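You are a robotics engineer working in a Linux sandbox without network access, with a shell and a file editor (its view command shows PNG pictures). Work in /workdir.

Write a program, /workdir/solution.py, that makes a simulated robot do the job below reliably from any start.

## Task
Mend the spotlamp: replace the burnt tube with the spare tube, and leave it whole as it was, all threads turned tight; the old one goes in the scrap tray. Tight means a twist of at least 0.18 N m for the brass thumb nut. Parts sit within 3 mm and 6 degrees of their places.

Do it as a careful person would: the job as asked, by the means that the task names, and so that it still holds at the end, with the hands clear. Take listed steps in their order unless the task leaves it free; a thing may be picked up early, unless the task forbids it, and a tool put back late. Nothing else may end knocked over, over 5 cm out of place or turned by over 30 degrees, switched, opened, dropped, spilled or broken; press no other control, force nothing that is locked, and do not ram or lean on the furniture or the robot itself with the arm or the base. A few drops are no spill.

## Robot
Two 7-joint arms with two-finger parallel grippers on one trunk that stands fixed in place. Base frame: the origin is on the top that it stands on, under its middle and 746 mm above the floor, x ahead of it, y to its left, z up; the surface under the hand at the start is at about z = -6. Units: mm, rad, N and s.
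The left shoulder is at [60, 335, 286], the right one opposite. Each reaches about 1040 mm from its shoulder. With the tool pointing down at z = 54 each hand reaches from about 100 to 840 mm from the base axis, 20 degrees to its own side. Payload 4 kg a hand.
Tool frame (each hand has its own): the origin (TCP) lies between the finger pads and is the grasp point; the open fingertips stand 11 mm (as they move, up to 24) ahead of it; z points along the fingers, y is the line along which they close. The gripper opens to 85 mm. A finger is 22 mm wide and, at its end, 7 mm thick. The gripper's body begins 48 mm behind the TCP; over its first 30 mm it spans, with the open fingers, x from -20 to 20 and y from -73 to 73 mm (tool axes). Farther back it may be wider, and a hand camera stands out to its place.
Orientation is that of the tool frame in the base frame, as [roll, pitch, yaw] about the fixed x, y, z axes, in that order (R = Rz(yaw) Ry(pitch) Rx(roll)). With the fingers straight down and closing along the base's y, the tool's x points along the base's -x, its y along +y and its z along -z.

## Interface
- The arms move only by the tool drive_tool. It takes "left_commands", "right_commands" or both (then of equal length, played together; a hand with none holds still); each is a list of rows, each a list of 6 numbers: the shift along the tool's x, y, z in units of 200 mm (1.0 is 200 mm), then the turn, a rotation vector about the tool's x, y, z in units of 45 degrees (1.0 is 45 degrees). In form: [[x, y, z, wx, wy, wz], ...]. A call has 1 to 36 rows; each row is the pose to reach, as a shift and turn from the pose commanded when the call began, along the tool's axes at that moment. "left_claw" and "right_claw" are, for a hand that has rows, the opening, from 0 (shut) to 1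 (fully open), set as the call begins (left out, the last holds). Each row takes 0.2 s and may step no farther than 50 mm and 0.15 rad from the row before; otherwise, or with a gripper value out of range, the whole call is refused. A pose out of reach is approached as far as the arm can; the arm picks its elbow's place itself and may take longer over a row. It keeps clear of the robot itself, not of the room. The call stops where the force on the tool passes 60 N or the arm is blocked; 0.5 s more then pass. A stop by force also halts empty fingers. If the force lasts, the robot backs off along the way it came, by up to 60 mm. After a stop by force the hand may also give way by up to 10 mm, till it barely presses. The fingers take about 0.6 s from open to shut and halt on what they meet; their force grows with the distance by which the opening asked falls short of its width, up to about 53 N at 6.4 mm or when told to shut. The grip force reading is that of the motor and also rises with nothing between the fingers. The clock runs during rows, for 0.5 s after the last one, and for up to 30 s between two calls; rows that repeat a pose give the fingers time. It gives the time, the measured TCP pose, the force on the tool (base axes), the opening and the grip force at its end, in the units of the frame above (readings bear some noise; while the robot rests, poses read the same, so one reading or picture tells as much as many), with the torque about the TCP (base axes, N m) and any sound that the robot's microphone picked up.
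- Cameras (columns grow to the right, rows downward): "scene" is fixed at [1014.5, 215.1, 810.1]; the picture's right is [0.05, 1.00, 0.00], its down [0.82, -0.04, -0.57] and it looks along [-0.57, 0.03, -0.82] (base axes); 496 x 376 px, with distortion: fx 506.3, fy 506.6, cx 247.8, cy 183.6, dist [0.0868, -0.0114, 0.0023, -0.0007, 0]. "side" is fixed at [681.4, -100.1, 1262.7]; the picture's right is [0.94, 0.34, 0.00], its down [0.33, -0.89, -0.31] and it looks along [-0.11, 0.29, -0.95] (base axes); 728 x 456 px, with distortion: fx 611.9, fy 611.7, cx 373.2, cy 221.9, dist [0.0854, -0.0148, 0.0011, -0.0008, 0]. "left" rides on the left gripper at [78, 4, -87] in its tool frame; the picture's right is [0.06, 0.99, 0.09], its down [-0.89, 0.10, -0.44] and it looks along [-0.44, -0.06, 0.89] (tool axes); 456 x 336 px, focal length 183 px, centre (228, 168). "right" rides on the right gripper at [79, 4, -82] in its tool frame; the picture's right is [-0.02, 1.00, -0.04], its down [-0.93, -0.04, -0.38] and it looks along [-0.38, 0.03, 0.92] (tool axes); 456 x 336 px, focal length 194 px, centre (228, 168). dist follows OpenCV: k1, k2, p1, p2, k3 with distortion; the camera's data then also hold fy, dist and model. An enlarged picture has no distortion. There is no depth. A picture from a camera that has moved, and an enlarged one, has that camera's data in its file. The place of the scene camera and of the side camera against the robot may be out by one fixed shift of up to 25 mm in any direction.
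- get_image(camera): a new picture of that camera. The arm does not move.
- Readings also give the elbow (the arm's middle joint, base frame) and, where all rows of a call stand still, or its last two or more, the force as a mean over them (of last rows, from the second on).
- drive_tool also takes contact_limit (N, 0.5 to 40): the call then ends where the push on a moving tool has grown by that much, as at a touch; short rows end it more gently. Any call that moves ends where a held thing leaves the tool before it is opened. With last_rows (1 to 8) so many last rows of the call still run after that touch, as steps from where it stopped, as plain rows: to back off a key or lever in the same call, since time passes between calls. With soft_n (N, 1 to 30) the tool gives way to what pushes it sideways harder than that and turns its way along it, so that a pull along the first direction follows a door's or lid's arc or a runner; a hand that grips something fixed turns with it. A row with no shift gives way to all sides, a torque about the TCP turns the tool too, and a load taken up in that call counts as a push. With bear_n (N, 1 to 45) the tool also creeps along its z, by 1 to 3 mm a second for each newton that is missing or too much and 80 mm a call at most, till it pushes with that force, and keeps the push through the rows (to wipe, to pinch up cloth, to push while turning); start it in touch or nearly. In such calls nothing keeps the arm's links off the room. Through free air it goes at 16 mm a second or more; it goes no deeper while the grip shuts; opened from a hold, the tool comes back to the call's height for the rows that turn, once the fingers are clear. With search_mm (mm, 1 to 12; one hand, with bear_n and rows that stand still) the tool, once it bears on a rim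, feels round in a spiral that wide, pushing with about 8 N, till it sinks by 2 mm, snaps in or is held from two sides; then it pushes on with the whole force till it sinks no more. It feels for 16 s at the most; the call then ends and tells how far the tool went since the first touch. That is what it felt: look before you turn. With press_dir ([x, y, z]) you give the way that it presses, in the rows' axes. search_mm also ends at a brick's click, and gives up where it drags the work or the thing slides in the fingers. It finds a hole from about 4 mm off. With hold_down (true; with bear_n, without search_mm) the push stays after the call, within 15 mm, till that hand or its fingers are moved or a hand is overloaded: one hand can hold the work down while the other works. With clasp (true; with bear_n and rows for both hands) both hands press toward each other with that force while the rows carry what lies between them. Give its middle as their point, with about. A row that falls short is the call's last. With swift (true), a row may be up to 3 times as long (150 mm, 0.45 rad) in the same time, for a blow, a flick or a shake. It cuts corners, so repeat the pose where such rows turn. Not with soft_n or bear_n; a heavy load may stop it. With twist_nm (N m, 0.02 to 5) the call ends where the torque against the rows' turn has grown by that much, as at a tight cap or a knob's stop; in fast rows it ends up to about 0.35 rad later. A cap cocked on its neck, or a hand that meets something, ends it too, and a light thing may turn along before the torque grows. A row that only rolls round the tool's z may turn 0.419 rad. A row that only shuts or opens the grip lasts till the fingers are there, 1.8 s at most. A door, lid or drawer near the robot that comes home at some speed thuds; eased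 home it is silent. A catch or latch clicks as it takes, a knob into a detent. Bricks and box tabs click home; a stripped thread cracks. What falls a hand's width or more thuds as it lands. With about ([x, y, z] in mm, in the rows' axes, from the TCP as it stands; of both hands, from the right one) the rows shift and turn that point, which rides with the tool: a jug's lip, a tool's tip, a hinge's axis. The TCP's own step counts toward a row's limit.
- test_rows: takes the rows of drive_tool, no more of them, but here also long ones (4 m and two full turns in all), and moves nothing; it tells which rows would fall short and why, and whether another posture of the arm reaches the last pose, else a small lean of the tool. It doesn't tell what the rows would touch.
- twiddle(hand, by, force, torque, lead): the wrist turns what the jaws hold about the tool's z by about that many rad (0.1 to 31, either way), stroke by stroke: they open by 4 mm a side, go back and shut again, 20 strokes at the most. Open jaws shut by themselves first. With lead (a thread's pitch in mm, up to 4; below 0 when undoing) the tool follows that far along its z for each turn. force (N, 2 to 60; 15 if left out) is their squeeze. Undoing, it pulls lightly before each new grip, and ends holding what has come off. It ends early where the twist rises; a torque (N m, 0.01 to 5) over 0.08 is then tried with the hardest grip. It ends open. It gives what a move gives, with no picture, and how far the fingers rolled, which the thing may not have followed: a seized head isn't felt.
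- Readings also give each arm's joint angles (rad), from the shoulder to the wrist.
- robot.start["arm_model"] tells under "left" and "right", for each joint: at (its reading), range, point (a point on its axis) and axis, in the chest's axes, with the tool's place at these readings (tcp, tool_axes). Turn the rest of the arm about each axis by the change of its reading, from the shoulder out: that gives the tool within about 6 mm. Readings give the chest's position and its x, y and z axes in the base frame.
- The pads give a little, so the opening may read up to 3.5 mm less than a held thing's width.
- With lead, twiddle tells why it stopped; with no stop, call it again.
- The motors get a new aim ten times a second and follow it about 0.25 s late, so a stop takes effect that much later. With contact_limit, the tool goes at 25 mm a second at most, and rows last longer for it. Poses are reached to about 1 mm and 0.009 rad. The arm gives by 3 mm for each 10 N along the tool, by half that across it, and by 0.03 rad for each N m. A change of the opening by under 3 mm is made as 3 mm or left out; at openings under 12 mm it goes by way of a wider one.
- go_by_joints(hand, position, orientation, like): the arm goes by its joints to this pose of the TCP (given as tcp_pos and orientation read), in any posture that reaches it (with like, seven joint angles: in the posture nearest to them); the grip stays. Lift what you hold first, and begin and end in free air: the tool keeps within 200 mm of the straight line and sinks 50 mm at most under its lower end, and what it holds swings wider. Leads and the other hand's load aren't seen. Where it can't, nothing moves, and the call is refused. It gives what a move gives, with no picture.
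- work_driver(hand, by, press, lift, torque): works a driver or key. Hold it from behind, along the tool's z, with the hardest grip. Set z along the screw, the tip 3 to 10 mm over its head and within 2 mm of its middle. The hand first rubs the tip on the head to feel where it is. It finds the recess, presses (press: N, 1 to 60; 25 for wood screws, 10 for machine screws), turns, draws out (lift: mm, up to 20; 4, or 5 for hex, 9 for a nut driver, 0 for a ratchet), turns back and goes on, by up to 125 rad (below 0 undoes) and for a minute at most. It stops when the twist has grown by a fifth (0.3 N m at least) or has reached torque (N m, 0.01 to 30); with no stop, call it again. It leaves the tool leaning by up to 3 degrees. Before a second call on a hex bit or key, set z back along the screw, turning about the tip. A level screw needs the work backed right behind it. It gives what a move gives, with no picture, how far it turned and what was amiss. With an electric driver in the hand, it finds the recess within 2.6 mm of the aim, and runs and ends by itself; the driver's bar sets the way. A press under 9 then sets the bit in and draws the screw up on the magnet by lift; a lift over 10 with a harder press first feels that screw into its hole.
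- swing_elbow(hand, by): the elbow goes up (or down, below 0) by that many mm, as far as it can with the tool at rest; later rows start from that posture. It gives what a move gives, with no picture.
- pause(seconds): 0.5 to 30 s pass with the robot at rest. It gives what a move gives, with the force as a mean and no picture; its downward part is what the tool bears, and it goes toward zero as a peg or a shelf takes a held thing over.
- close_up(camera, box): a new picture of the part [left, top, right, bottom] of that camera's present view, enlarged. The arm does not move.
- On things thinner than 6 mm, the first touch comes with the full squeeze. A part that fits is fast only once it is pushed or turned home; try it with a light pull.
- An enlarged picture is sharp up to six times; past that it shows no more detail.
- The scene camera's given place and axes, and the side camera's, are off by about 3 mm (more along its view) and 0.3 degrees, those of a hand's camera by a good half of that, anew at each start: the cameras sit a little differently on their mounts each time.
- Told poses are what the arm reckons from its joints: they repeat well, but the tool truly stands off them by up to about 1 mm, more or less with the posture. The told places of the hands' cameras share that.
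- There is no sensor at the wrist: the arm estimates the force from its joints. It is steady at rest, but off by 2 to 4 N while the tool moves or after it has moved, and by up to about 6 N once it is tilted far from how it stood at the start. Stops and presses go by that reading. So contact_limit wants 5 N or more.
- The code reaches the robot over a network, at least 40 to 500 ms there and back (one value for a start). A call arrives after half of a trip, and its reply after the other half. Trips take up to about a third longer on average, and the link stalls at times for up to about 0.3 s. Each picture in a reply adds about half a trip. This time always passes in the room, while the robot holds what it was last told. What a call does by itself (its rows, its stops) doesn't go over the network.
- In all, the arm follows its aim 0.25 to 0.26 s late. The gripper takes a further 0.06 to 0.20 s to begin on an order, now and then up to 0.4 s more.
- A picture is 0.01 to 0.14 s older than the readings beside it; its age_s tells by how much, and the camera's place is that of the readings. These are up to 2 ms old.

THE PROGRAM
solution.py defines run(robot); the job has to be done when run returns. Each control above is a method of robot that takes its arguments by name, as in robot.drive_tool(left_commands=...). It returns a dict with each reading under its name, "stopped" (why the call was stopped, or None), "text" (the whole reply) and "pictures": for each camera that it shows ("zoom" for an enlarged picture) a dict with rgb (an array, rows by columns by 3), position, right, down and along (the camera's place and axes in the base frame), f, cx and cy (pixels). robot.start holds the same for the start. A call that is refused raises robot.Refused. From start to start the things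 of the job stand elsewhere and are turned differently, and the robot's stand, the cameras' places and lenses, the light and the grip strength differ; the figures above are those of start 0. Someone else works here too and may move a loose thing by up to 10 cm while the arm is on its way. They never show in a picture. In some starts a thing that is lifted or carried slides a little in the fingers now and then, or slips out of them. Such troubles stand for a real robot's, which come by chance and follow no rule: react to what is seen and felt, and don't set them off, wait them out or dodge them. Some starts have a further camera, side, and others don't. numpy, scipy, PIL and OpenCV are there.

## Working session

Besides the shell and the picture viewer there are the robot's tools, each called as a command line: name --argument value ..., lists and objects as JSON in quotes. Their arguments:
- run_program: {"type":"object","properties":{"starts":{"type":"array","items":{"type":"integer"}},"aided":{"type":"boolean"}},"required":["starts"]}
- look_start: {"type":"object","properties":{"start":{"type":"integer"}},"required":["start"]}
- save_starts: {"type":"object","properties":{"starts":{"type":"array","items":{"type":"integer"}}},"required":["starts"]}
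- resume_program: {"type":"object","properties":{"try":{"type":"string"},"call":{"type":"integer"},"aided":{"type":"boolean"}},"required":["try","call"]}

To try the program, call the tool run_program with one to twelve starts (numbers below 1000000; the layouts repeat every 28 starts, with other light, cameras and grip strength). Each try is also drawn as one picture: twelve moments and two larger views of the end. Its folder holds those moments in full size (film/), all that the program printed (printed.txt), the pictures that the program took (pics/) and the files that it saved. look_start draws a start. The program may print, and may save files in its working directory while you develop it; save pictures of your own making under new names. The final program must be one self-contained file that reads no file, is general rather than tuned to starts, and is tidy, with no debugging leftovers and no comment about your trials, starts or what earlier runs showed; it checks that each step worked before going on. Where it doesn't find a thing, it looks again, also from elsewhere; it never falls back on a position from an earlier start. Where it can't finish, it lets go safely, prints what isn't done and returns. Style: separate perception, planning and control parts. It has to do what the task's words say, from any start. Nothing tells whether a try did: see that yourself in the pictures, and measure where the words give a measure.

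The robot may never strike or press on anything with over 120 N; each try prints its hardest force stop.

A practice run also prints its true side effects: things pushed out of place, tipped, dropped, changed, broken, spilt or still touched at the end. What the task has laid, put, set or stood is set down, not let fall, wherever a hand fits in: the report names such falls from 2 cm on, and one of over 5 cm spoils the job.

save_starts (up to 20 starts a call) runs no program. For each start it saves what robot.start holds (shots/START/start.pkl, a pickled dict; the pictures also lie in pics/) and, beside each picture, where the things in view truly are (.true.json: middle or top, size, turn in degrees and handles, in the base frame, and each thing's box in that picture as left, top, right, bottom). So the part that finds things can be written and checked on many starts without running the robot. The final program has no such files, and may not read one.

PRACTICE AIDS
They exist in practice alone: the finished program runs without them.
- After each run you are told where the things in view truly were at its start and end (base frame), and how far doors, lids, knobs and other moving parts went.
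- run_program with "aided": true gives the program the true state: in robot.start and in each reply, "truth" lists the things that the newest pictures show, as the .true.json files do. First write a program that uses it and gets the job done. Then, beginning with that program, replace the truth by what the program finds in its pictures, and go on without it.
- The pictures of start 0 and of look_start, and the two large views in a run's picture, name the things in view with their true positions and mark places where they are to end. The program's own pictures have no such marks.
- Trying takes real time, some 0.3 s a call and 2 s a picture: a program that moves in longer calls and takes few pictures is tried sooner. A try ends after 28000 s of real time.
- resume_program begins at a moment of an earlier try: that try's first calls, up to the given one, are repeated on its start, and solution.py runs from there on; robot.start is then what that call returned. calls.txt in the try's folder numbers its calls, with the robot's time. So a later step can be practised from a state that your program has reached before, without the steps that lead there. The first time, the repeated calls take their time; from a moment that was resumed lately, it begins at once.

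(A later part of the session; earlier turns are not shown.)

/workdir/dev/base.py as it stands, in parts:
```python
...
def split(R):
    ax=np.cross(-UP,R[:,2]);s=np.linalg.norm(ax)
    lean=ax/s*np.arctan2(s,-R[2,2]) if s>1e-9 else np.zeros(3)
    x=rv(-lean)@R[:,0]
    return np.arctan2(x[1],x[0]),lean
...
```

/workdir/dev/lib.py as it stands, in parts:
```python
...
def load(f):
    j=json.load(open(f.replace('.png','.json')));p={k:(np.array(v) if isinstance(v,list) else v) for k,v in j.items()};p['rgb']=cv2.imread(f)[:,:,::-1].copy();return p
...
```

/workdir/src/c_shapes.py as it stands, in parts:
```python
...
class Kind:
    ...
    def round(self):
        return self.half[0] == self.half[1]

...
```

```bash
cd /workdir && for r in 74 77; do echo == $r; grep -E "^[0-9]+ |^==" runs/036_start$r/log.txt | sed -E 's/^([0-9]+) ([a-z_]+) (.).* t [0-9.]+ (\[[^]]*\]).* j1 (\S+) e([0-9]+).*/\1 \2\3 \5 e\6/' | cut -c1-40 | tr '\n' ';' | cut -c1-2600; echo; done
```

```text
== 74
== step 0 survey [] call 0;1 driver 1.7 e670;2 go_byr 1.3 e642;3 driver -1.4 e706;4 drivel 0.7 e703;5 drivel 0.5 e703;8 drivel 0.5 e706;10 drivel 0.2 e697;12 drivel 0.3 e687;14 drivel 0.4 e662;16 drivel 0.5 e678;18 drivel 0.3 e698;20 drivel 0.3 e688;22 drivel 2.0 e657;24 drivel 1.8 e662;27 drivel 2.1 e511;30 drivel 2.0 e697;33 drivel 2.7 e660;36 drivel 2.3 e524;37 drivel 2.3 e392;40 drivel 2.5 e553;41 drivel 2.8 e554;46 drivel 2.7 e411;49 drivel 2.8 e553;54 drivel 2.4 e511;== step 1 undo_nut ['far thumb nut'] cal;56 drivel 2.1 e634;59 drivel 2.2 e614;61 drivel 2.4 e573;63 drivel 2.4 e557;64 drivel 2.4 e559;65 twiddl 2.6 e611;66 drivel 2.5 e590;67 drivel 2.5 e591;68 twiddl 2.6 e614;69 drivel 2.5 e594;70 drivel 2.5 e594;71 drivel 2.5 e594;72 drivel 2.5 e594;73 twiddl 2.7 e621;74 drivel 2.5 e599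;75 twiddl 2.7 e623;76 drivel 2.5 e600;77 twiddl 2.7 e625;78 drivel 2.7 e629;81 drivel 2.3 e555;82 drivel 2.3 e512;84 drivel 2.3 e507;85 drivel 2.4 e485;86 drivel 2.4 e485;87 drivel 2.3 e504;== step 2 undo_nut ['near thumb nut'] ca;88 drivel 2.1 e595;91 drivel 1.8 e664;93 drivel 2.1 e634;94 drivel 2.1 e634;96 drivel 2.2 e623;97 drivel 2.2 e623;98 drivel 2.2 e621;99 twiddl 2.7 e683;100 drivel 2.5 e675;101 drivel 2.5 e674;102 twiddl 2.6 e682;103 drivel 2.5 e674;104 drivel 2.5 e674;105 twiddl 2.6 e681;106 drivel 2.4 e673;107 twiddl 2.6 e682;108 drivel 2.4 e673;109 twiddl 2.5 e684;110 drivel 2.5 e687;113 drivel 2.4 e523;115 drivel 2.4 e518;116 drivel 2.5 e498;117 drivel 2.5 e498;118 drivel 2.4 e515;== step 3 lift_off ['safety grille'] cal;119 drivel 2.1 e603;122 drivel 2.2 e586;125 drivel 2.3 e572;126 drivel 2.3 e572;127 drivel 2.2 e582;128 drivel 2.3 e621;131 drivel 2.3 e616;132 drivel 2.4 e580;133 drivel 2.4 e580;134 drivel 2.3 e599;== step 4 lift_off ['filter screen'] cal;135 drivel 2.1 e590;138 drivel 2.2 e557;139 drivel 2.2 e557;142 drivel 2.3 e541;143 drivel 2.3 e542;144 drivel 2.2 e555;145 drivel 2.2 e571;146 drivel 2.2 e564;147 drivel 2.1 e575;148 drivel 2.2 e572;149 drivel 2.2 e547;150 drivel 2.1 e558;151 drivel 2.2 e539;152 drivel 2.2 e538;153 drivel 2.1 e550;154 drivel 2.2 e520;155 drivel 2.2 e527;156 drivel 2.1 e539;157 drivel 2.2 e531;158 drivel 2.2 e543;159 drivel 2.2 e535;160 drivel 2.2 e543;161 drivel 2.2 e542;162 drivel 2.2 e533;163 drivel 2.2 e534;164 drivel 2.1 e550;165 drivel 2.1 e550;166 drivel 1.9 e634;167 go_byl -0.0 e706;

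== 77
== step 0 survey [] call 0;1 driver 1.6 e678;2 go_byr 1.2 e650;3 driver -1.6 e706;4 drivel 0.7 e699;5 drivel 0.6 e703;8 drivel 0.6 e707;10 drivel 0.4 e693;12 drivel 0.4 e681;14 drivel 0.5 e661;16 drivel 0.6 e678;18 drivel 0.4 e694;20 drivel 0.4 e683;22 drivel 1.9 e655;24 drivel 1.8 e657;27 drivel 2.0 e510;30 drivel 1.8 e698;33 drivel 2.7 e670;36 drivel 2.3 e544;37 drivel 2.3 e407;40 drivel 2.5 e570;41 drivel 2.8 e568;46 drivel 2.7 e537;49 drivel 2.8 e568;54 drivel 2.5 e525;== step 1 undo_nut ['far thumb nut'] cal;56 drivel 2.3 e675;59 drivel 2.2 e644;61 drivel 2.4 e605;62 drivel 2.4 e606;64 drivel 2.4 e595;65 drivel 2.4 e594;66 twiddl 2.6 e642;67 drivel 2.5 e622;68 twiddl 2.7 e643;69 drivel 2.5 e624;70 twiddl 2.7 e646;71 drivel 2.5 e626;72 twiddl 2.7 e648;73 drivel 2.7 e652;76 drivel 2.5 e528;78 drivel 2.5 e523;79 drivel 2.5 e505;80 drivel 2.5 e505;81 drivel 2.5 e520;== step 2 undo_nut ['near thumb nut'] ca;82 drivel 2.1 e648;85 drivel 1.9 e617;87 drivel 2.1 e591;89 drivel 2.2 e578;90 drivel 2.2 e580;91 drivel 2.2 e580;92 drivel 2.2 e578;93 drivel 2.2 e580;94 twiddl 2.5 e673;95 drivel 2.4 e659;96 drivel 2.4 e659;97 drivel 2.4 e659;98 twiddl 2.5 e674;99 drivel 2.3 e659;100 twiddl 2.5 e673;101 drivel 2.3 e658;102 drivel 2.3 e658;103 twiddl 2.5 e675;104 drivel 2.4 e679;107 drivel 2.5 e509;109 drivel 2.5 e504;110 drivel 2.5 e485;111 drivel 2.5 e485;112 drivel 2.5 e501;== step 3 lift_off ['safety grille'] cal;113 drivel 2.1 e648;116 drivel 2.2 e630;117 drivel 2.2 e630;120 drivel 2.3 e617;121 drivel 2.3 e619;122 drivel 2.3 e619;123 drivel 2.3 e628;124 drivel 2.2 e615;127 drivel 2.3 e612;128 drivel 2.3 e559;129 drivel 2.3 e559;130 drivel 2.3 e579;== step 4 lift_off ['filter screen'] cal;131 drivel 2.1 e623;134 drivel 2.3 e417;135 drivel 2.3 e400;136 drivel 2.3 e399;139 drivel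 2.3 e376;140 drivel 2.3 e377;141 drivel 2.3 e398;142 drivel 2.2 e525;143 drivel 2.2 e524;144 drivel 2.2 e535;145 drivel 2.2 e553;146 drivel 2.2 e547;147 drivel 2.2 e557;148 drivel 2.2 e570;149 drivel 2.2 e570;150 drivel 2.2 e578;151 drivel 2.2 e576;152 drivel 2.2 e573;153 drivel 2.2 e582;154 drivel 2.2 e601;155 drivel 2.2 e600;156 drivel 2.2 e598;157 drivel 2.2 e598;158 drivel 2.2 e574;159 drivel 2.2 e582;160 drivel 2.2 e582;161 drivel 2.2 e592;162 drivel 2.2 e592;163 drivel 2.1 e632;164 go_byl -0.1 e701;
```

```bash
cd /workdir && for d in runs/036_* runs/033_*; do echo -n "${d##*/} "; grep -oE " j1 \S+" $d/log.txt | awk '{v=$2; while(v>3.14)v-=6.28; while(v<-3.14)v+=6.28; if(NR>12){if(v>m)m=v; if(v<n)n=v}} END{print n,m}'; done; grep -E "^145 " runs/036_start74/log.txt
```

```text
036_start22 -0.5 0.4
036_start3 -0.7 0.8
036_start60 -0.6 0.6
036_start61 -0.5 0.5
036_start69 -0.6 0.8
036_start70 -0.6 0.6
036_start71 -0.4 0.3
036_start73 -0.3 1.9
036_start74  2.8
036_start77 -0.1 2.8
036_start79 -0.6 0.7
036_start81 -0.7 0.9
033_start58 -0.7 0.9
033_start60 -0.6 0.6
033_start61 -0.5 0.5
033_start63 -0.7 0.4
033_start64  2.1
033_start67 -0.6 0.7
033_start68 -0.5 1.3
033_start69 -0.3 0.8
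033_start70 -0.4 0.6
033_start71 -0.4 0.3
033_start72 -0.9 1.0
033_start73 -0.7 1.8
145 drive l 20  t 801.4 [268.5, 74.2, 130.2] h3.0 [-0.4 -0.2] F [-0.7, -0.7, -0.4] Tz 0.27 w 4.5 g 75.8 j -1.979 j1 2.2 e571  ['left hand out of reach, approached as far as the arm can: row 16 (row 16: joint 1 at its end (1 is at the shoulder); short by 19.0 mm and 0.017 rad)']
```

```bash
cd /workdir && grep -E "^[0-9]+ " runs/036_start74/log.txt | head -24 | cut -c1-330; echo; grep -E "^[0-9]+ " runs/036_start73/log.txt | sed -E 's/^([0-9]+) ([a-z_]+) (.).* t [0-9.]+ (\[[^]]*\]).* j1 (\S+) e([0-9]+).*/\1\3 \5/' | cut -c1-12 | tr '\n' ';' | cut -c1-1500; python3 - <<'E'
import pickle
s=pickle.load(open('/workdir/shots/18/start.pkl','rb'))
for k in ('left','right'):
    print(k,[ (j['range']) for j in s['arm_model'][k]['joints']] if 'joints' in s['arm_model'][k] else s['arm_model'][k])
E
```

```text
1 drive r 4  t 1.5 [373.6, 40.6, 369.9] h180.0 [ 0.1 -0. ] F [-0.5, 1.2, -1.1] Tz -0.27 w 85.2 g 0.0 j 2.274 j1 1.7 e670  
2 go_by r 0 {'positi': [373.6, 40.6, 419.9], 'orient': [3.14, 0.0, 3.141], 'like': [-0.8751160370606352, 0.3, 0.0, 1.3, 0.0, 1.5, 2.2658839629393643]} t 4.9 [373.2, 40.7, 420.1] h-179.8 [-0.1 -0. ] F [-0.8, 0.6, 0.8] Tz -0.12 w 85.2 g 0.1 j 1.957 j1 1.3 e642  
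3 drive r 16  t 8.8 [287.9, -502.6, 414.1] h78.5 [ 0.2 -0.1] F [-0.3, 1.8, -0.2] Tz -0.19 w 85.2 g 0.1 j 2.039 j1 -1.4 e706  
4 drive l 4  t 10.3 [382.0, 489.1, 370.0] h179.9 [-0.1  0. ] F [1.0, -0.5, 0.1] Tz 0.15 w 85.2 g 0.1 j -2.566 j1 0.7 e703  
5 drive l 9  t 12.9 [423.9, 351.9, 339.7] h127.8 [ 0.  -0.2] F [-0.3, -0.4, 0.8] Tz 0.1 w 85.2 g 0.2 j -2.084 j1 0.5 e703  
8 drive l 3  t 15.6 [389.7, 350.7, 339.7] h127.8 [ 0.  -0.2] F [1.8, 0.5, -1.0] Tz 0.05 w 85.2 g 0.0 j -2.135 j1 0.5 e706  
10 drive l 18  t 20.3 [240.0, 195.6, 350.6] h5.5 [0.1 0.1] F [1.6, 0.7, 1.1] Tz 0.12 w 85.2 g 0.1 j -0.805 j1 0.2 e697  
12 drive l 3  t 22.0 [212.3, 217.3, 350.5] h5.5 [0.1 0.1] F [0.8, -1.1, 0.0] Tz 0.12 w 85.2 g 0.0 j -0.843 j1 0.3 e687  
14 drive l 10  t 25.0 [539.1, 354.0, 348.2] h1.6 [-0.2  0.2] F [-0.8, 0.4, 0.3] Tz 0.07 w 85.2 g 0.1 j 0.272 j1 0.4 e662  
16 drive l 3  t 26.7 [503.8, 351.9, 347.6] h1.7 [-0.2  0.2] F [0.7, 1.2, 0.1] Tz 0.08 w 85.2 g 0.0 j 0.25 j1 0.5 e678  
18 drive l 14  t 30.6 [232.2, 178.4, 349.6] h-86.4 [ 0.  -0.1] F [2.9, 1.2, 0.4] Tz -0.07 w 85.2 g 0.1 j 0.714 j1 0.3 e698  
20 drive l 3  t 32.2 [206.9, 201.7, 348.9] h-86.4 [ 0.  -0.1] F [1.0, 0.2, 0.6] Tz -0.05 w 85.2 g 0.0 j 0.688 j1 0.3 e688  
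22 drive l 8  t 35.0 [410.7, 334.9, 350.0] h-124.1 [0.1 0. ] F [0.1, 0.8, 0.8] Tz 0.09 w 85.2 g 0.0 j 1.604 j1 2.0 e657  
24 drive l 3  t 36.7 [375.0, 335.3, 349.8] h-124.0 [0.1 0. ] F [2.0, -0.6, 0.5] Tz 0.0 w 85.2 g 0.2 j 1.587 j1 1.8 e662  
27 drive l 8  t 40.3 [440.7, 397.0, 141.6] h-129.8 [-17.6  -0.8] F [0.3, -0.1, 1.0] Tz -0.06 w 85.2 g 0.1 j 1.768 j1 2.1 e511  
30 drive l 17  t 45.1 [366.4, 373.4, 143.2] h-42.7 [  0.8 -16.8] F [0.8, -0.4, -0.5] Tz 0.08 w 85.2 g 0.1 j 0.363 j1 2.0 e697  
33 drive l 17  t 49.9 [388.2, 298.5, 142.4] h46.8 [17.2  0.5] F [1.2, -1.2, 0.2] Tz 0.15 w 85.2 g 0.1 j -1.806 j1 2.7 e660  
36 drive l 23  t 56.0 [418.2, 310.2, 149.7] h-118.7 [ 6.8 -0.1] F [0.4, -0.7, -0.1] Tz 0.1 w 85.2 g 0.0 j 0.841 j1 2.3 e524  
37 drive l 17  t 60.1 [438.5, 318.5, 153.8] h133.6 [0.1 0. ] F [-0.7, -1.1, 0.8] Tz 0.12 w 85.2 g 0.1 j 2.67 j1 2.3 e392  
40 drive l 22 {'left_c': 1.0} t 67.1 [595.5, 345.3, 288.4] h-59.3 [-0.2  0.1] F [0.6, 1.2, 0.0] Tz -0.04 w 85.2 g 0.1 j 0.496 j1 2.5 e553  
41 drive l 10 {'left_c': 1.0} t 69.8 [653.3, 355.3, 337.1] h1.7 [-0.2 -0. ] F [-0.4, -0.8, 0.0] Tz 0.14 w 85.2 g 0.0 j -0.3 j1 2.8 e554  
46 drive l 13 {'left_c': 1.0} t 75.9 [624.7, 610.8, 61.3] h-55.3 [ 0.1 -0.1] F [-0.1, 0.4, 1.1] Tz 0.18 w 85.2 g 0.0 j 0.874 j1 2.7 e411  
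49 drive l 11 {'left_c': 1.0} t 79.5 [653.4, 353.7, 337.5] h1.3 [-0.   0.3] F [-0.5, 0.4, 0.4] Tz 0.11 w 85.2 g 0.2 j -0.295 j1 2.8 e553  
54 drive l 11 {'left_c': 1.0} t 84.6 [509.0, 501.5, 107.3] h-32.2 [ 0.1 -0.3] F [1.7, 1.5, 1.2] Tz 0.13 w 85.2 g 0.0 j 0.101 j1 2.4 e511  

1l -0.0;2l 0.5;3r -0.4;4r 0.6;7r 0.6;9r 1.4;11r 1.4;13r 0.4;15r 0.4;17r 1.2;19r 1.2;21r 0.3;23r 0.3;26r -0.1;29r 0.5;32r 1.4;35r 1.1;38r 0.5;43r 0.3;46r 0.5;51r 0.7;53r 1.0;56r 0.7;58r 0.6;59r 0.6;61r 0.6;62r 0.6;63r 0.6;64r 0.6;65r 0.6;66r -0.0;67r 0.0;68r -0.1;69r -0.0;70r -0.1;71r -0.0;72r -0.0;73r -0.0;74r -0.0;75r 0.2;76r 0.2;77r -0.1;78r -0.1;81r 0.3;83r 0.3;84r 0.4;85r 0.4;86r 0.3;87r 0.4;90r 0.4;92r 0.4;94r 0.4;95r 0.4;96r -0.3;97r -0.2;98r -0.2;99r -0.2;100r -0.2;101r -0.2;104r -0.2;105r -0.1;107r -0.1;108r -0.1;109r -0.1;110r -0.1;111r 0.3;114r 0.2;117r 0.2;118r 0.2;119r 0.2;120r 1.0;123r 1.0;124r 1.1;125r 1.1;126r 1.0;127r 0.3;130r 0.0;133r 0.0;134r 0.0;135r 0.0;136r 0.0;137r 1.6;140r 1.6;141r 1.7;142r 1.7;143r 1.6;144r 0.8;147r 0.2;150r 0.4;153r 0.4;154r 0.4;155r 0.4;156r 1.3;159r 1.4;160r 1.5;161r 1.5;162r 1.4;163r 0.3;166r 0.3;169r 0.4;170r 0.4;171r 0.3;172r 0.5;174r 0.6;177r 0.6;178r 0.6;179r 0.6;180r 0.6;181r 0.6;182r 0.5;185r 0.5;187r -0.0;190r 0.0;193r 0.0;194r 0.0;195r 0.0;196r 0.3;199r 0.2;204r 0.3;205r 0.3;206r 0.3;207r 0.3;208r 0.3;211r 0.8;214r 0.3;219r 1.4;220r 1.4;223r 1.5;224r 1.5;225r 1.4;226r 0.4;229r 0.4;230r 0.4;231r 0.4;232r 0.4;233r 0.4;234r 0.4;235r 0.4;236r 0.4;237r 0.4;238r 0.3;241r 1.9;244r 0.3;249r 1.6;252r 1.7;253r 1.7;254r 1.6;255r -0.0;258r -0.0;259r -0.0;260r -0.0;261r -0.0;262r -0.0;263r -0.0;264r -0.0;265r 0.3;268r 0.9;271r 0.2;276r 1.0;277r 1.0;280r 1.1;281r 1.1;282r 1.1;283r 1.0;284r 0.8;285r 0.8;286r 0.8;287r 0.9;290r 0.8;293r 0.2
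left {'at': [0.41696, 0.17017, 0.93358, 1.6715, -0.13928, 1.36973, -2.60368], 'range': [[-3.05433, 3.05433], [-2.19911, 2.19911], [-3.05433, 3.05433], [0.03491, 2.53073], [-3.05433, 3.05433], [-2.04204, 2.04204], [-3.05433, 3.05433]], 'point': [[60.0, 330.0, -128.3], [62.2, 334.9, 0.0], [97.3, 326.3, 207.4], [133.0, 306.4, 413.9], [311.5, 405.5, 371.5], [400.7, 458.5, 350.4], [400.9, 458.3, 182.9]], 'axis': [[0.0, 0.0, -1.0], [0.405, 0.9143, 0.0], [0.1548, -0.0686, 0.9856], [-0.4833, 0.8648, 0.1361], [0.8417, 0.5018, -0.1993], [-0.5121, 0.859, 0.0], [0.0003, 0.0002, -1.0]], 'slides': [False, False, False, False, False, False, False], 'tcp': [400.9, 458.4, 40.8], 'tool_axes': [[-1.0, 0.0004, -0.0003], [0.0004, 1.0, 0.0002], [0.0003, 0.0002, -1.0]]}
right {'at': [0.81315, 0.39497, -0.00698, 1.45997, 0.00244, 1.28578, 2.32042], 'range': [[-3.05433, 3.05433], [-2.19911, 2.19911], [-3.05433, 3.05433], [0.03491, 2.53073], [-3.05433, 3.05433], [-2.04204, 2.04204], [-3.05433, 3.05433]], 'point': [[60.0, -330.0, -128.3], [63.9, -333.7, 0.0], [124.2, -279.3, 194.2], [175.1, -216.1, 388.4], [306.9, -65.4, 330.0], [376.1, 9.0, 300.4], [376.1, 9.3, 132.9]], 'axis': [[0.0, 0.0, 1.0], [-0.7265, 0.6872, 0.0], [-0.2644, -0.2795, -0.923], [-0.7308, 0.6826, 0.0027], [-0.6547, -0.7021, 0.2802], [-0.7313, 0.6821, 0.0003], [-0.0005, -0.001, 1.0]], 'slides': [False, False, False, False, False, False, False], 'tcp': [376.2, 9.5, -9.1], 'tool_axes': [[-1.0, 0.001, -0.0005], [0.001, 1.0, 0.001], [0.0005, 0.001, -1.0]]}
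```

```bash
cd /workdir && awk '/== step 9/{f=1} f' runs/036_start70/log.txt | cut -c1-200 | head -42
```

```text
== step 9 put_back ['filter screen'] call 264
265 drive l 13 {'left_c': 1.0} t 756.1 [311.7, -43.1, 100.4] h-131.7 [-0.3 -0. ] F [1.5, -0.4, 1.2] Tz 0.16 w 85.2 g 0.0 j 0.885 j1 -0.4 e617  
  * #57 recognise SCREEN [301.5 -58.   -0.7] yaw -132.0 tilt 0.4 d [-0.14 -0.17 -0.53] sup 1.00 col 0.80 ('TRUE', [302.0, -58.0, 12.0], 48.0, 0, 0.0)
268 drive l 13 {'left_c': 1.0} t 759.5 [554.8, 243.1, 158.1] h-102.2 [0.1 0. ] F [0.8, 0.1, 1.4] Tz 0.21 w 85.2 g 0.2 j 1.326 j1 -0.3 e621  
  * #58 recognise RETAINER [553.73 226.4   50.81] yaw -101.6 tilt 0.2 d [-0.66  0.19 -0.39] sup 0.96 col 0.98 ('TRUE', [554.0, 226.0, 57.0], 78.0, 0, 51.0)
  * #59 studs STUDS [553.59 225.55  -0.51] yaw -101.9 tilt 0.0 d [0.86 0.04 0.03] sup 0.94 col 0.49 ('TRUE', [553.0, 225.0, 43.0], 78.0, 0, 0.0)
273 drive l 14 {'left_c': 0.22} t 763.5 [259.7, -20.5, 63.9] h-131.6 [0.1 0.2] F [0.7, 0.2, -0.5] Tz 0.05 w 19.2 g 0.1 j 0.735 j1 -0.4 e619  
274 drive l 2  t 764.4 [259.5, -19.1, 64.4] h-132.0 [-0.2  0.2] F [0.9, 0.2, -0.3] Tz 0.05 w 19.2 g 0.0 j 0.74 j1 -0.4 e620  
  * #60 recognise SCREEN [301.73 -58.33  -0.86] yaw -132.0 tilt 0.3 d [ 0.1   0.39 -0.15] sup 0.98 col 0.20 ('TRUE', [302.0, -58.0, 12.0], 48.0, 0, 0.0)
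  * SETBACK the filter screen is no longer where it was
277 drive l 3 {'left_c': 0.32} t 766.1 [259.5, -19.2, 64.3] h-132.0 [-0.2  0.2] F [0.9, 0.3, -0.2] Tz 0.04 w 27.2 g 0.1 j 0.74 j1 -0.4 e620  
278 drive l 6  t 767.8 [259.7, -19.4, 94.4] h-132.0 [-0.2  0.2] F [0.2, 0.8, -2.1] Tz 0.09 w 27.2 g 0.0 j 0.785 j1 -0.4 e633  
== step 9 put_back ['filter screen'] call 278
279 drive l 4 {'left_c': 1.0} t 769.3 [311.5, -42.4, 99.4] h-132.1 [0.2 0.1] F [0.0, 0.8, 0.0] Tz 0.1 w 85.2 g 0.0 j 0.887 j1 -0.4 e615  
  * #61 recognise SCREEN [301.59 -58.29  -0.68] yaw -132.0 tilt 0.3 d [0.16 0.26 0.03] sup 1.00 col 0.76 ('TRUE', [302.0, -58.0, 12.0], 48.0, 0, 0.0)
282 drive l 13 {'left_c': 1.0} t 772.7 [553.1, 245.1, 155.6] h-102.0 [-0.1  0.1] F [0.4, -1.3, 0.5] Tz 0.14 w 85.2 g 0.1 j 1.323 j1 -0.3 e621  
  * #62 recognise RETAINER [553.62 226.08  50.98] yaw -101.6 tilt 0.2 d [-0.53 -0.09 -0.22] sup 0.97 col 0.98 ('TRUE', [554.0, 226.0, 57.0], 78.0, 0, 51.0)
  * #63 studs STUDS [553.45 225.37  -0.51] yaw -101.9 tilt 0.0 d [ 0.74 -0.02  0.03] sup 0.89 col 0.49 ('TRUE', [553.0, 225.0, 43.0], 78.0, 0, 0.0)
287 drive l 14 {'left_c': 0.22} t 776.7 [260.6, -21.2, 64.3] h-131.6 [-0.4  0.2] F [0.7, 0.7, 0.5] Tz 0.04 w 18.8 g 0.0 j 0.731 j1 -0.4 e619  
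288 drive l 2  t 777.6 [259.4, -19.9, 64.3] h-132.1 [-0.4  0.2] F [1.1, 0.6, -0.1] Tz 0.08 w 18.8 g 0.0 j 0.737 j1 -0.4 e619  
  * #64 recognise SCREEN [301.6  -58.35  -0.86] yaw -132.0 tilt 0.3 d [ 0.04  0.04 -0.18] sup 0.98 col 0.23 ('TRUE', [302.0, -58.0, 12.0], 48.0, 0, 0.0)
  * SETBACK the filter screen is no longer where it was
291 drive l 3 {'left_c': 0.32} t 779.3 [259.4, -20.0, 64.3] h-132.1 [-0.4  0.2] F [1.1, 0.6, 0.0] Tz 0.06 w 26.8 g 0.0 j 0.737 j1 -0.4 e619  
292 drive l 6  t 781.0 [260.0, -19.6, 94.7] h-132.1 [-0.4  0.2] F [0.8, -1.0, -1.4] Tz 0.14 w 26.8 g 0.0 j 0.784 j1 -0.4 e633  
== step 9 put_back ['filter screen'] call 292
293 drive l 4 {'left_c': 1.0} t 782.5 [311.7, -43.0, 99.4] h-131.8 [0.3 0.2] F [0.2, 1.0, 1.2] Tz 0.12 w 85.2 g 0.1 j 0.881 j1 -0.4 e615  
  * #65 recognise SCREEN [301.49 -58.19  -0.45] yaw -132.0 tilt 0.4 d [-0.01 -0.15  0.22] sup 0.99 col 0.76 ('TRUE', [302.0, -58.0, 12.0], 48.0, 0, 0.0)
296 drive l 13 {'left_c': 1.0} t 785.9 [554.5, 243.2, 156.6] h-102.2 [-0.1  0. ] F [0.2, -0.4, -0.6] Tz 0.18 w 85.2 g 0.0 j 1.321 j1 -0.3 e620  
  * #66 recognise RETAINER [553.74 226.15  51.01] yaw -101.6 tilt 0.2 d [-0.82  0.13 -0.19] sup 0.98 col 0.98 ('TRUE', [554.0, 226.0, 57.0], 78.0, 0, 51.0)
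  * #67 studs STUDS [553.45 225.54  -0.5 ] yaw -102.0 tilt 0.0 d [ 0.66 -0.16  0.04] sup 0.92 col 0.48 ('TRUE', [553.0, 225.0, 43.0], 78.0, 0, 0.0)
301 drive l 14 {'left_c': 0.22} t 789.9 [259.9, -21.2, 63.8] h-131.5 [-0.1  0.3] F [0.9, -1.0, 0.5] Tz 0.18 w 19.2 g 0.1 j 0.73 j1 -0.4 e618  
302 drive l 2  t 790.9 [260.1, -20.0, 65.1] h-132.0 [-0.1  0.3] F [0.4, -0.5, -0.8] Tz 0.1 w 19.2 g 0.1 j 0.738 j1 -0.4 e619  
303 drive l 2  t 791.8 [258.5, -18.7, 64.8] h-132.0 [-0.1  0.3] F [1.5, -0.8, -0.4] Tz 0.13 w 19.2 g 0.1 j 0.737 j1 -0.4 e619  
  * #68 recognise SCREEN [301.72 -58.27  -0.75] yaw -132.0 tilt 0.4 d [-0.09  0.23 -0.29] sup 0.99 col 0.20 ('TRUE', [302.0, -58.0, 12.0], 48.0, 0, 0.0)
  * SETBACK the filter screen is no longer where it was
306 drive l 3 {'left_c': 0.32} t 793.5 [258.6, -18.7, 64.7] h-132.0 [-0.1  0.3] F [1.5, -0.7, -0.5] Tz 0.13 w 27.2 g 0.0 j 0.737 j1 -0.4 e619  
307 drive l 6  t 795.2 [258.1, -18.9, 94.4] h-132.0 [-0.1  0.3] F [1.3, 1.0, -1.2] Tz 0.12 w 27.2 g 0.0 j 0.778 j1 -0.4 e633  
== step 9 put_back ['filter screen'] call 307
308 drive l 4 {'left_c': 1.0} t 796.7 [311.9, -42.7, 99.4] h-132.1 [-0.2 -0.2] F [1.2, 0.8, 1.0] Tz 0.07 w 84.8 g 0.0 j 0.88 j1 -0.4 e616  
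  * #69 recognise SCREEN [301.69 -58.24  -0.55] yaw -132.0 tilt 0.3 d [-0.09  0.19 -0.09] sup 1.00 col 0.80 ('TRUE', [302.0, -58.0, 12.0], 48.0, 0, 0.0)
311 drive l 13 {'left_c': 1.0} t 800.1 [553.6, 244.3, 157.1] h-101.8 [-0.1  0.2] F [-0.2, -0.1, 0.1] Tz 0.21 w 84.8 g 0.0 j 1.316 j1 -0.3 e620  
  * #70 recognise RETAINER [553.86 226.32  51.05] yaw -101.6 tilt 0.2 d [-0.85  0.24 -0.15] sup 0.98 col 0.98 ('TRUE', [554.0, 226.0, 57.0], 78.0, 0, 51.0)
```

```bash
cd /workdir && cat src/d_find.py | sed -n 1,140p; cat dev/lib2.py
```

```text
# ======================================================================================
# Perception: finding things
# ======================================================================================

def blobs(view, colour, z, sizes):
    """Patches of a colour whose width, were they at height z, lies within `sizes`: their pixels."""
    mask = colour_masks(view.rgb, view.light)[colour].astype(np.uint8)
    mask = cv2.morphologyEx(mask, cv2.MORPH_CLOSE, np.ones((3, 3), np.uint8))
    count, labels, stats, centres = cv2.connectedComponentsWithStats(mask)
    found = []
    for k in range(1, count):
        point = view.on_plane(centres[k], z)
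        width = np.sqrt(stats[k, cv2.CC_STAT_AREA]) / view.pixels_per_mm(point)
        if sizes[0] < width < sizes[1] and norm(point) < 1200:
            found.append(np.argwhere(labels == k)[:, ::-1].astype(float))
    return found


def paired_blobs(view, colour, z, sizes, spans):
    """Level poses midway between two patches of a colour that lie a given span apart."""
    points = [view.on_plane(pixels.mean(0), z) for pixels in blobs(view, colour, z, sizes)]
    return [level((a + b) / 2, bearing(b - a)) for a, b in combinations(points, 2)
            if spans[0] < norm(a - b) < spans[1]]


def distinct(poses, gap):
    """The poses without those that lie within the gap of an earlier one."""
    kept = []
    for pose in poses:
        if all(apart(pose.p, other.p) > gap for other in kept):
            kept.append(pose)
    return kept


def guess_lamps(views):
    """Rough poses of the shut lamp, best first: two brass nuts with purple between, seen by many."""
    grid = np.array(list(product(np.linspace(-100, 100, 60), np.linspace(-62, 62, 40), [-12.])))
    guesses = []
    for view in views:
        for pose in paired_blobs(view, "gold", 76., (11, 45), (150, 215)):
            purple = colour_masks(view.colours(view.project(pose(grid))), view.light)["purple"].mean()
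            guesses.append((pose, 1 + min(10 * purple, 1.), view))

    def votes(pose):
        return sum(max([score * np.exp(-(apart(pose.p, other.p) / 45) ** 2
                                       - (wrap(pose.yaw - other.yaw, np.pi) / 0.2) ** 2)
                        for other, score, seen_by in guesses if seen_by is view], default=0.) for view in views)

    return [pose.shifted(-80 * UP)
            for pose in distinct(sorted((guess[0] for guess in guesses), key=votes, reverse=True), 60)]


class Grid:
    """A square of the base frame's x-y plane, cut into cells; arrays over it are [y, x]."""

    def __init__(self, centre, radius, cell):
        self.cell, self.count = cell, 2 * int(radius / cell)
        self.origin = np.asarray(centre[:2], float) - self.count // 2 * cell

    def points(self, z):
        x, y = np.meshgrid(*(self.origin[:, None] + self.cell * np.arange(self.count)))
        return np.stack([x, y, np.full_like(x, z)], -1)

    def index(self, points):
        return np.round((np.asarray(points)[..., :2] - self.origin) / self.cell).astype(int)

    def picture(self, view, z):
        """The view as if from straight above, true for height z, and the cells that it covers."""
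        points = self.points(z)
        return view.colours(view.project(points)), view.shows(points)


def search_shape(shape, scale, view, foot, top, centre, radius, yaws, count=4, cell=1.6):
    """Level poses near a centre at which the shape's edges best meet those of the picture."""
    z = foot + top * scale
    grid = Grid(centre, radius + 1.15 * scale * shape.radius, cell)
    picture, covered = grid.picture(view, z)
    gradient = np.gradient(np.sqrt(picture + 10), axis=(0, 1))
    field = ((gradient[1] + 1j * gradient[0]) ** 2).sum(2)
    field = ndimage.gaussian_filter(covered * field / (np.abs(field) + 0.06), 0.9)
    spectrum = np.fft.fft2(field)
    best, best_yaw = np.full(field.shape, -1.), np.zeros(field.shape)
    for yaw in yaws:
        pose = level(at_height(centre, foot), yaw)
        points, tangents, _ = shape.outline(pose.inverse()(view.eye) / scale)
        sight = pose(points * scale) - view.eye
        flat = view.eye + sight * (z - view.eye[2]) / sight[:, 2:] - pose.p
        column, row = np.round(flat[:, :2] / cell).astype(int).T % grid.count
        template = np.zeros(field.shape, complex)
        np.add.at(template, (row, column), -((tangents @ pose.R.T) @ (1, 1j, 0)) ** 2 / len(points))
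        score = np.fft.ifft2(spectrum * np.fft.fft2(template).conj()).real
        best_yaw[score > best] = yaw
        best = np.maximum(best, score)
    places = grid.points(foot)
    peaks = (best == ndimage.maximum_filter(best, 7)) & (norm((places - centre)[..., :2], axis=2) <= radius)
    order = np.argsort(-best[peaks])[:count]
    return [level(place, yaw) for place, yaw in zip(places[peaks][order], best_yaw[peaks][order])]


def colour_share(kind, pose, scale, views):
    """The share of the part's coloured points that have its colour in the pictures."""
    marks = pose(kind.marks * scale)
    hits = [colour_masks(view.colours(view.project(marks)), view.light)[kind.colour][view.shows(marks)]
            for view in views]
    return np.concatenate(hits + [[False]]).mean()


def recognise(kind, guess, scale, views, play=None, pivot=(0, 0, 0), least=None, tries=40):
    """The part's pose, if the pictures show such a part about where it is guessed to be."""
    def best(fits):
        return max(fits, key=lambda f: f.support + f.snugness + 0.3 * colour_share(kind, f.pose, scale, views))

    play, least = play or kind.play, least or kind.least
    fit = best(fit_shape(kind.shape, guess, scale, views, play, reach, pivot) for reach in (1.2, 3., 8.))
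    spreads = np.geomspace(0.7, 2.5, tries)[:, None] * np.minimum(play, (4, 2, 5, 1, 1, 0.02))
    for step in spreads * np.random.default_rng(0).uniform(-1, 1, spreads.shape):
        if fit.support > least + 0.18:
            break
        start = guess.turned(guess.R @ step[3:], guess(pivot)).shifted(guess.R @ step[:3])
        fit = best([fit, fit_shape(kind.shape, start, scale, views, play, 6., pivot)])
    share = colour_share(kind, fit.pose, scale, views)
    trace("recognise", kind, guess, fit, share, views)  # DEV
    return fit.pose if fit.support > least and share > 0.3 else None


def guess_places(kind, scale, view, foot, centre, radius):
    """Rough poses, best first, at which a wide picture seems to show such a part lying at this height."""
    z = foot + kind.top * scale
    if kind.round:
        guesses = [level(at_height(view.on_plane(pixels.mean(0), z - 5), foot), 0.)
                   for pixels in blobs(view, "gold", z, (13, 50))]
    else:
        guesses = search_shape(kind.shape, scale, view, foot, kind.top, centre, radius,
                               np.linspace(0, np.pi, 72, endpoint=False), count=8, cell=2.)
    if kind is SPARE:
        span = 2 * BAND_X * scale
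        guesses += [pose.shifted(-5 * UP) for pose in paired_blobs(view, "blue", z + 5, (2, 18), (0.9 * span, 1.2 * span))]
    fits = [fit_shape(kind.shape, guess, scale, [view], kind.play if kind.tubular else LYING, 7.)
            for guess in guesses if apart(guess.p, centre) < radius]
    shares = [colour_share(kind, fit.pose, scale, [view]) for fit in fits]
exec(open('/workdir/dev/lib.py').read())
def fits(run):
    F,P=pickle.load(open(glob.glob(f'/workdir/runs/{run}/fits.pkl')[0],'rb'))
    def pic(n): return dict(P[n],rgb=cv2.imdecode(P[n]['rgb'],1)[:,:,::-1].copy())
    def view(n,mount,tool,w,light,wide=False):
        p=pic(n)
        if wide: p=dict(pic(n-3),rgb=np.vstack([np.hstack([pic(n-3)['rgb'],pic(n-2)['rgb']]),np.hstack([pic(n-1)['rgb'],p['rgb']])]))
        return View(p,mount,tool and Pose(*tool),w,light)
    def get(i):
        n,tag,name,g,f,s,vs=F[i];return globals()[name],Pose(*g),Pose(*f),s,[view(*v) for v in vs]
    return F,P,get,view
def show(run,idx,cols=4,k=1):
    F,P,get,_=fits(run);ims=[]
    for i in idx:
        kind,g,f,s,V=get(i);ims+=[overlay(getattr(kind,'shape',kind),f,s,v,k) for v in V]
    sheet(ims,cols)
if __name__=='__main__' and len(sys.argv)>2 and sys.argv[0].endswith('lib2.py'): show(sys.argv[1],list(map(int,sys.argv[2:])))
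def all_views(run,mount=None,light=None):
    """every picture of a run as a View with its tool pose (from the log); stitched ones under their last call"""
    import re
    F,P,get,view=fits(run);T={}
    for l in open(glob.glob(f'/workdir/runs/{run}/log.txt')[0]):
        m=re.match(r'(\d+) \w+ [lr] .* t [\d.]+ (\[.*?\]) h(\S+) \[(.*?)\] F .* w (\S+) g',l)
        if m: T[int(m[1])]=((vec(*eval(m[2])),tool_axes(np.radians(float(m[3])),np.radians([*map(float,m[4].split()),0]))),float(m[5]))
    out={}
    for n in P:
        k=max([t for t in T if t<n],default=None)
        if k is None: continue
        wide=all(n-j in P and abs(P[n-j]['f']-P[n]['f'])<.01 for j in range(4)) and P[n]['cx']<1
        v=view(n,mount,T[k][0],T[k][1],light,wide);v.kind='wide' if wide else 'plain' if abs(P[n]['cx']-228)<.01 and P[n]['f']<230 else 'zoom';out[n]=v
    return out
def state(run,step):
    import zlib,io
    class U(pickle.Unpickler):
        def persistent_load(s,i): return None if i=='robot' else globals()[i]
    f=sorted(glob.glob(f'/workdir/runs/{run}/state_{step}_*.bin'))[0]
    return U(io.BytesIO(zlib.decompress(open(f,'rb').read()))).load()
def true_things(s):
    import json
    return {t['name']:t for f in glob.glob(f'/workdir/shots/{s if s<40 else s%28}/pics/*.true.json') for t in (lambda j: j if isinstance(j,list) else j['things'])(json.load(open(f)))}
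def bench_map(b,lamp,places,s,k=3,paths=()):
    im=np.repeat(np.repeat(np.where(b.low[...,None],(200,200,200),(90,90,90)).astype(np.uint8),k,0),k,1).copy()
    px=lambda p:np.round((np.asarray(p)[...,:2]-b.grid.origin)/b.grid.cell*k).astype(np.int32)
    for p in sorted(b.tall.data,key=lambda p:p[2]): cv2.circle(im,tuple(map(int,px(p))),1,(int(np.clip(p[2],0,255)),0,int(255-np.clip(p[2],0,255))),-1)
    rect=lambda pose,h,c:cv2.polylines(im,[px(pose(np.array([(1,1,0),(1,-1,0),(-1,-1,0),(-1,1,0)])*vec(*h,0)))],True,c,1)
    for n,t in true_things(s).items():
        if len(t['size'])>2 and t['size'][2]>45 and 'lamp h' not in n: rect(level(t['centre'],np.radians(t['yaw'])),np.array(t['size'][:2])/2,(255,255,0))
    for kind,pose in [(HOUSING,lamp)]+list(places): rect(pose,np.multiply(kind.half,b.scale),(0,120,0))
    for path in paths: cv2.polylines(im,[px([p.p for p in path])],False,(0,0,0),1)
    for p in (*SHOULDERS.values(),vec(0,0,0)): cv2.circle(im,tuple(map(int,px(p))),20,(0,0,0),2)
    a,c=px(vec(-20,lamp.p[1]-480,0)),px(vec(940,lamp.p[1]+480,0))
    return cv2.resize(im[max(a[1],0):c[1],max(a[0],0):c[0]][::-1],(600,600),interpolation=cv2.INTER_AREA)
```

```bash
cd /workdir && python3 dev/lib2.py 036_start70 57 60 && grep -n "def colour_masks" -A32 src/b_vision.py && grep -n "Kind(" -A3 src/c_shapes.py
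```

```text
(no output)
```

View /workdir/view/a.png

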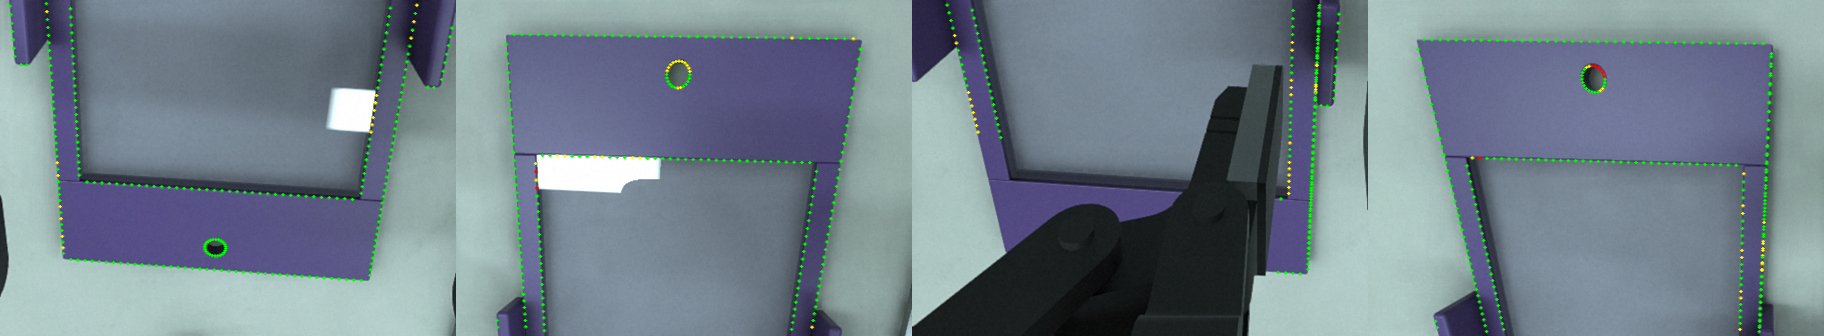

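```bash
cd /workdir && sed -n 140,150p src/d_find.py; grep -n "def colour_masks" -A26 src/*.py | cut -d- -f3- | cut -c1-160; sed -n '/^class Kind/,$p' src/c_shapes.py | cut -c1-170
```

```text
    shares = [colour_share(kind, fit.pose, scale, [view]) for fit in fits]
    rated = [(fit.support + 0.4 * share, fit.pose) for fit, share in zip(fits, shares) if share > 0.2]
    trace("rated", [(round(r, 2), g.p.round()) for r, g in sorted(rated, key=lambda pair: -pair[0])[:3]])  # DEV
    return distinct([pose for rating, pose in sorted(rated, key=lambda pair: -pair[0]) if rating > 0.65], 12)


def fit_shut_lamp(guess, view):
    """The shut lamp's pose and size in one picture from above; the two are not yet told apart well."""
    yaws = guess.yaw + np.arange(-0.2, 0.21, 0.025)
    fits = [fit_shape(SHUT_LAMP, pose, scale, [view], stretch=0.05) for scale in np.arange(0.91, 1.14, 0.03)
            for pose in search_shape(SHUT_LAMP, scale, view, guess.p[2], NUT_SEAT, guess.p, 50, yaws, 1)]
src/c_shapes.py:88:def colour_masks(rgb, light):
    """Which pixels have each of the colours that matter here; `light` is the table's brightness."""
    hsv = cv2.cvtColor(np.asarray(rgb, np.float32).reshape(-1, 1, 3), cv2.COLOR_RGB2HSV)
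    hue, saturation, value = np.moveaxis(hsv.reshape(np.shape(rgb)), -1, 0)
    lit = value > 25
    return {"gold": (hue > 35) & (hue < 66) & (saturation > 0.45) & (value > 45),
            "brassy": (hue > 30) & (hue < 78) & (saturation > 0.15) & lit,   # gold, also where it glares
            "red": ((hue > 340) | (hue < 19)) & (saturation > 0.33) & lit,
            "purple": (hue > 235) & (hue < 305) & (saturation > 0.15) & lit,
            "blue": (hue > 208) & (hue < 256) & (saturation > 0.3) & lit,
            "pale": (value > 0.6 * light) & (saturation < 0.35),
            "dark": (value < 0.72 * light) & ((saturation < 0.3) | ~lit)}


def mirrored(xs, ys, z):
    return np.array([(s * x, y, z) for s in (-1, 1) for x in xs for y in ys], float)


@dataclass(eq=False)
class Kind:
    """What a part looks like and how it is held."""
    shape: Shape
    half: tuple                   # half its length and width
    top: float                    # the height of its main edges over its origin
    colour: str
    marks: np.ndarray             # points that have that colour
    pinch: tuple = (0., 0., 0.)   # where the fingertips go
class Kind:
    """What a part looks like and how it is held."""
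    shape: Shape
    half: tuple                   # half its length and width
    top: float                    # the height of its main edges over its origin
    colour: str
    marks: np.ndarray             # points that have that colour
    pinch: tuple = (0., 0., 0.)   # where the fingertips go
    width: float = 0.             # its width there
    seat: float = 0.              # the height of its origin in the lamp
    rest: float = 0.              # and on the table
    play: tuple = (15, 15, 8, 0.1, 0.1, 0.2)     # how far it may lie off a guess
    slack: tuple = (6, 1, 4, 0.1, 0.15, 0.02)    # how far it may shift in the fingers
    least: float = 0.72                          # the share of its edges that has to show

    @property
    def round(self):
        return self.half[0] == self.half[1]

    @property
    def tubular(self):
        return self.rest > 0

    def corners(self, start=-1., end=1.):
        """The corners of its top between two shares of its half length."""
        return np.array([(x * self.half[0], y * self.half[1], self.top) for x in (start, end) for y in (-1, 1)])


END_BAR = (70, 76, 82, 90), (-40, -25, -12, 12, 25, 40)
HOUSING = Kind(housing_shape(), (BASE_X, BASE_Y), BLOCK_TOP, "pale", mirrored(*END_BAR, BLOCK_TOP),
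               play=LYING, least=0.64)
RETAINER = Kind(plate_shape(52.3, (64.7, 44), 0, 11.2), (PLATE_X, 53), 11.2, "dark", mirrored(*END_BAR, 11.2),
                pinch=(0, 48.15, 1.5), width=8.3, seat=BLOCK_TOP)
SCREEN = Kind(screen_shape(), (PLATE_X, 57), 6, "purple", mirrored(*END_BAR, 6),
              pinch=(0, 54.35, 8.5), width=4.7, seat=59.8)
GRILLE = Kind(grille_shape(), (PLATE_X, 51), 4.2, "dark", mirrored((9, 15, 19, 23), (0,), 26),
              pinch=(0, 0, 11), width=6.8, seat=65.5)
SPARE = Kind(tube_shape((47, 51.4, 56.2)), (TUBE_HALF, 8), 0, "blue", mirrored((48.4, 49.2, 50), (-3, 0, 3), 6.6),
             pinch=(0, 0, -6), width=2 * TUBE_RADIUS, seat=SEAT_Z, rest=TUBE_RADIUS,
             play=(15, 15, 12, FIXED, 0.15, 0.2), slack=(6, 1, 4, FIXED, 0.15, 0.02))
BURNT = replace(SPARE, shape=tube_shape((25.3, 56.2)), colour="dark", marks=mirrored((32, 40, 48), (-3, 0, 3), 6.6),
                play=(15, 15, 0.5, FIXED, 0.005, 0.2), slack=(6, 1, 0.3, FIXED, 0.01, 0.02))
NUT = Kind(nut_shape(), (NUT_RADIUS, NUT_RADIUS), NUT_HEIGHT, "brassy", mirrored((5, 7, 9), (-4, 0, 4), NUT_HEIGHT),
           pinch=(0, 0, 3), width=2 * NUT_RADIUS, seat=NUT_SEAT,
           play=(15, 15, 0.3, FIXED, FIXED, FIXED), slack=(4, 1, 0.3, FIXED, FIXED, FIXED))
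TRAY = Kind(tray_shape(), (TRAY_X, TRAY_Y), TRAY_TOP, "red", mirrored((20, 45, 70), (-38, 38), 24),
            play=(15, 15, 3, FIXED, FIXED, 0.2))
SHUT_LAMP = grille_shape(GRILLE.seat)
STUDS = add_studs(Shape(), NUT_SEAT)
```

```bash
cd /workdir && cat runs/03[36]_*/log.txt | grep " recognise " | sed -E 's/.*recognise ([A-Z]+).*sup (\S+) col (\S+).*/\1 \2 \3/' | python3 -c "
import sys,collections,numpy as np
d=collections.defaultdict(list)
for l in sys.stdin:
    k,s,c=l.split(); d[k].append((float(s),float(c)))
for k,v in d.items():
    v=np.array(v); print(k,len(v),'sup',np.percentile(v[:,0],[0,2,10,50]).round(2),'col',np.percentile(v[:,1],[0,2,10,50]).round(2), 'lowcol',[tuple(map(float,x)) for x in v[v[:,1]<0.42]][:14])
"
```

```text
SPARE 108 sup [0.   0.66 0.93 0.96] col [0.   0.34 0.94 0.95] lowcol [(0.01, 0.0), (0.0, 0.0), (0.93, 0.32)]
TRAY 64 sup [0.89 0.93 0.99 1.  ] col [0.9  0.9  0.91 0.92] lowcol []
GRILLE 320 sup [0.77 0.86 0.92 0.94] col [0.   0.   0.88 0.88] lowcol [(0.95, 0.0), (0.98, 0.0), (0.92, 0.0), (1.0, 0.0), (0.94, 0.0), (0.97, 0.0), (0.92, 0.0), (0.96, 0.0), (0.86, 0.0), (0.94, 0.0), (0.84, 0.0), (0.91, 0.0), (0.98, 0.0), (0.92, 0.0)]
NUT 410 sup [0.   0.88 0.92 0.97] col [0.   0.11 0.79 0.95] lowcol [(0.0, 0.0), (0.0, 0.0), (1.0, 0.05), (0.98, 0.16), (1.0, 0.05), (1.0, 0.11), (0.99, 0.11), (0.98, 0.05), (1.0, 0.05), (1.0, 0.11), (0.99, 0.05), (0.99, 0.11), (0.0, 0.0)]
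SCREEN 181 sup [0.84 0.92 0.96 0.98] col [0.2  0.25 0.96 0.97] lowcol [(1.0, 0.32), (0.98, 0.2), (0.98, 0.23), (0.99, 0.2), (0.98, 0.26), (0.98, 0.2)]
RETAINER 170 sup [0.81 0.83 0.92 0.98] col [0.88 0.93 0.96 0.97] lowcol []
HOUSING 80 sup [0.85 0.86 0.88 0.93] col [0.82 0.91 0.95 0.96] lowcol []
BURNT 60 sup [0.81 0.81 0.83 0.88] col [0.79 0.85 0.95 0.95] lowcol []
```

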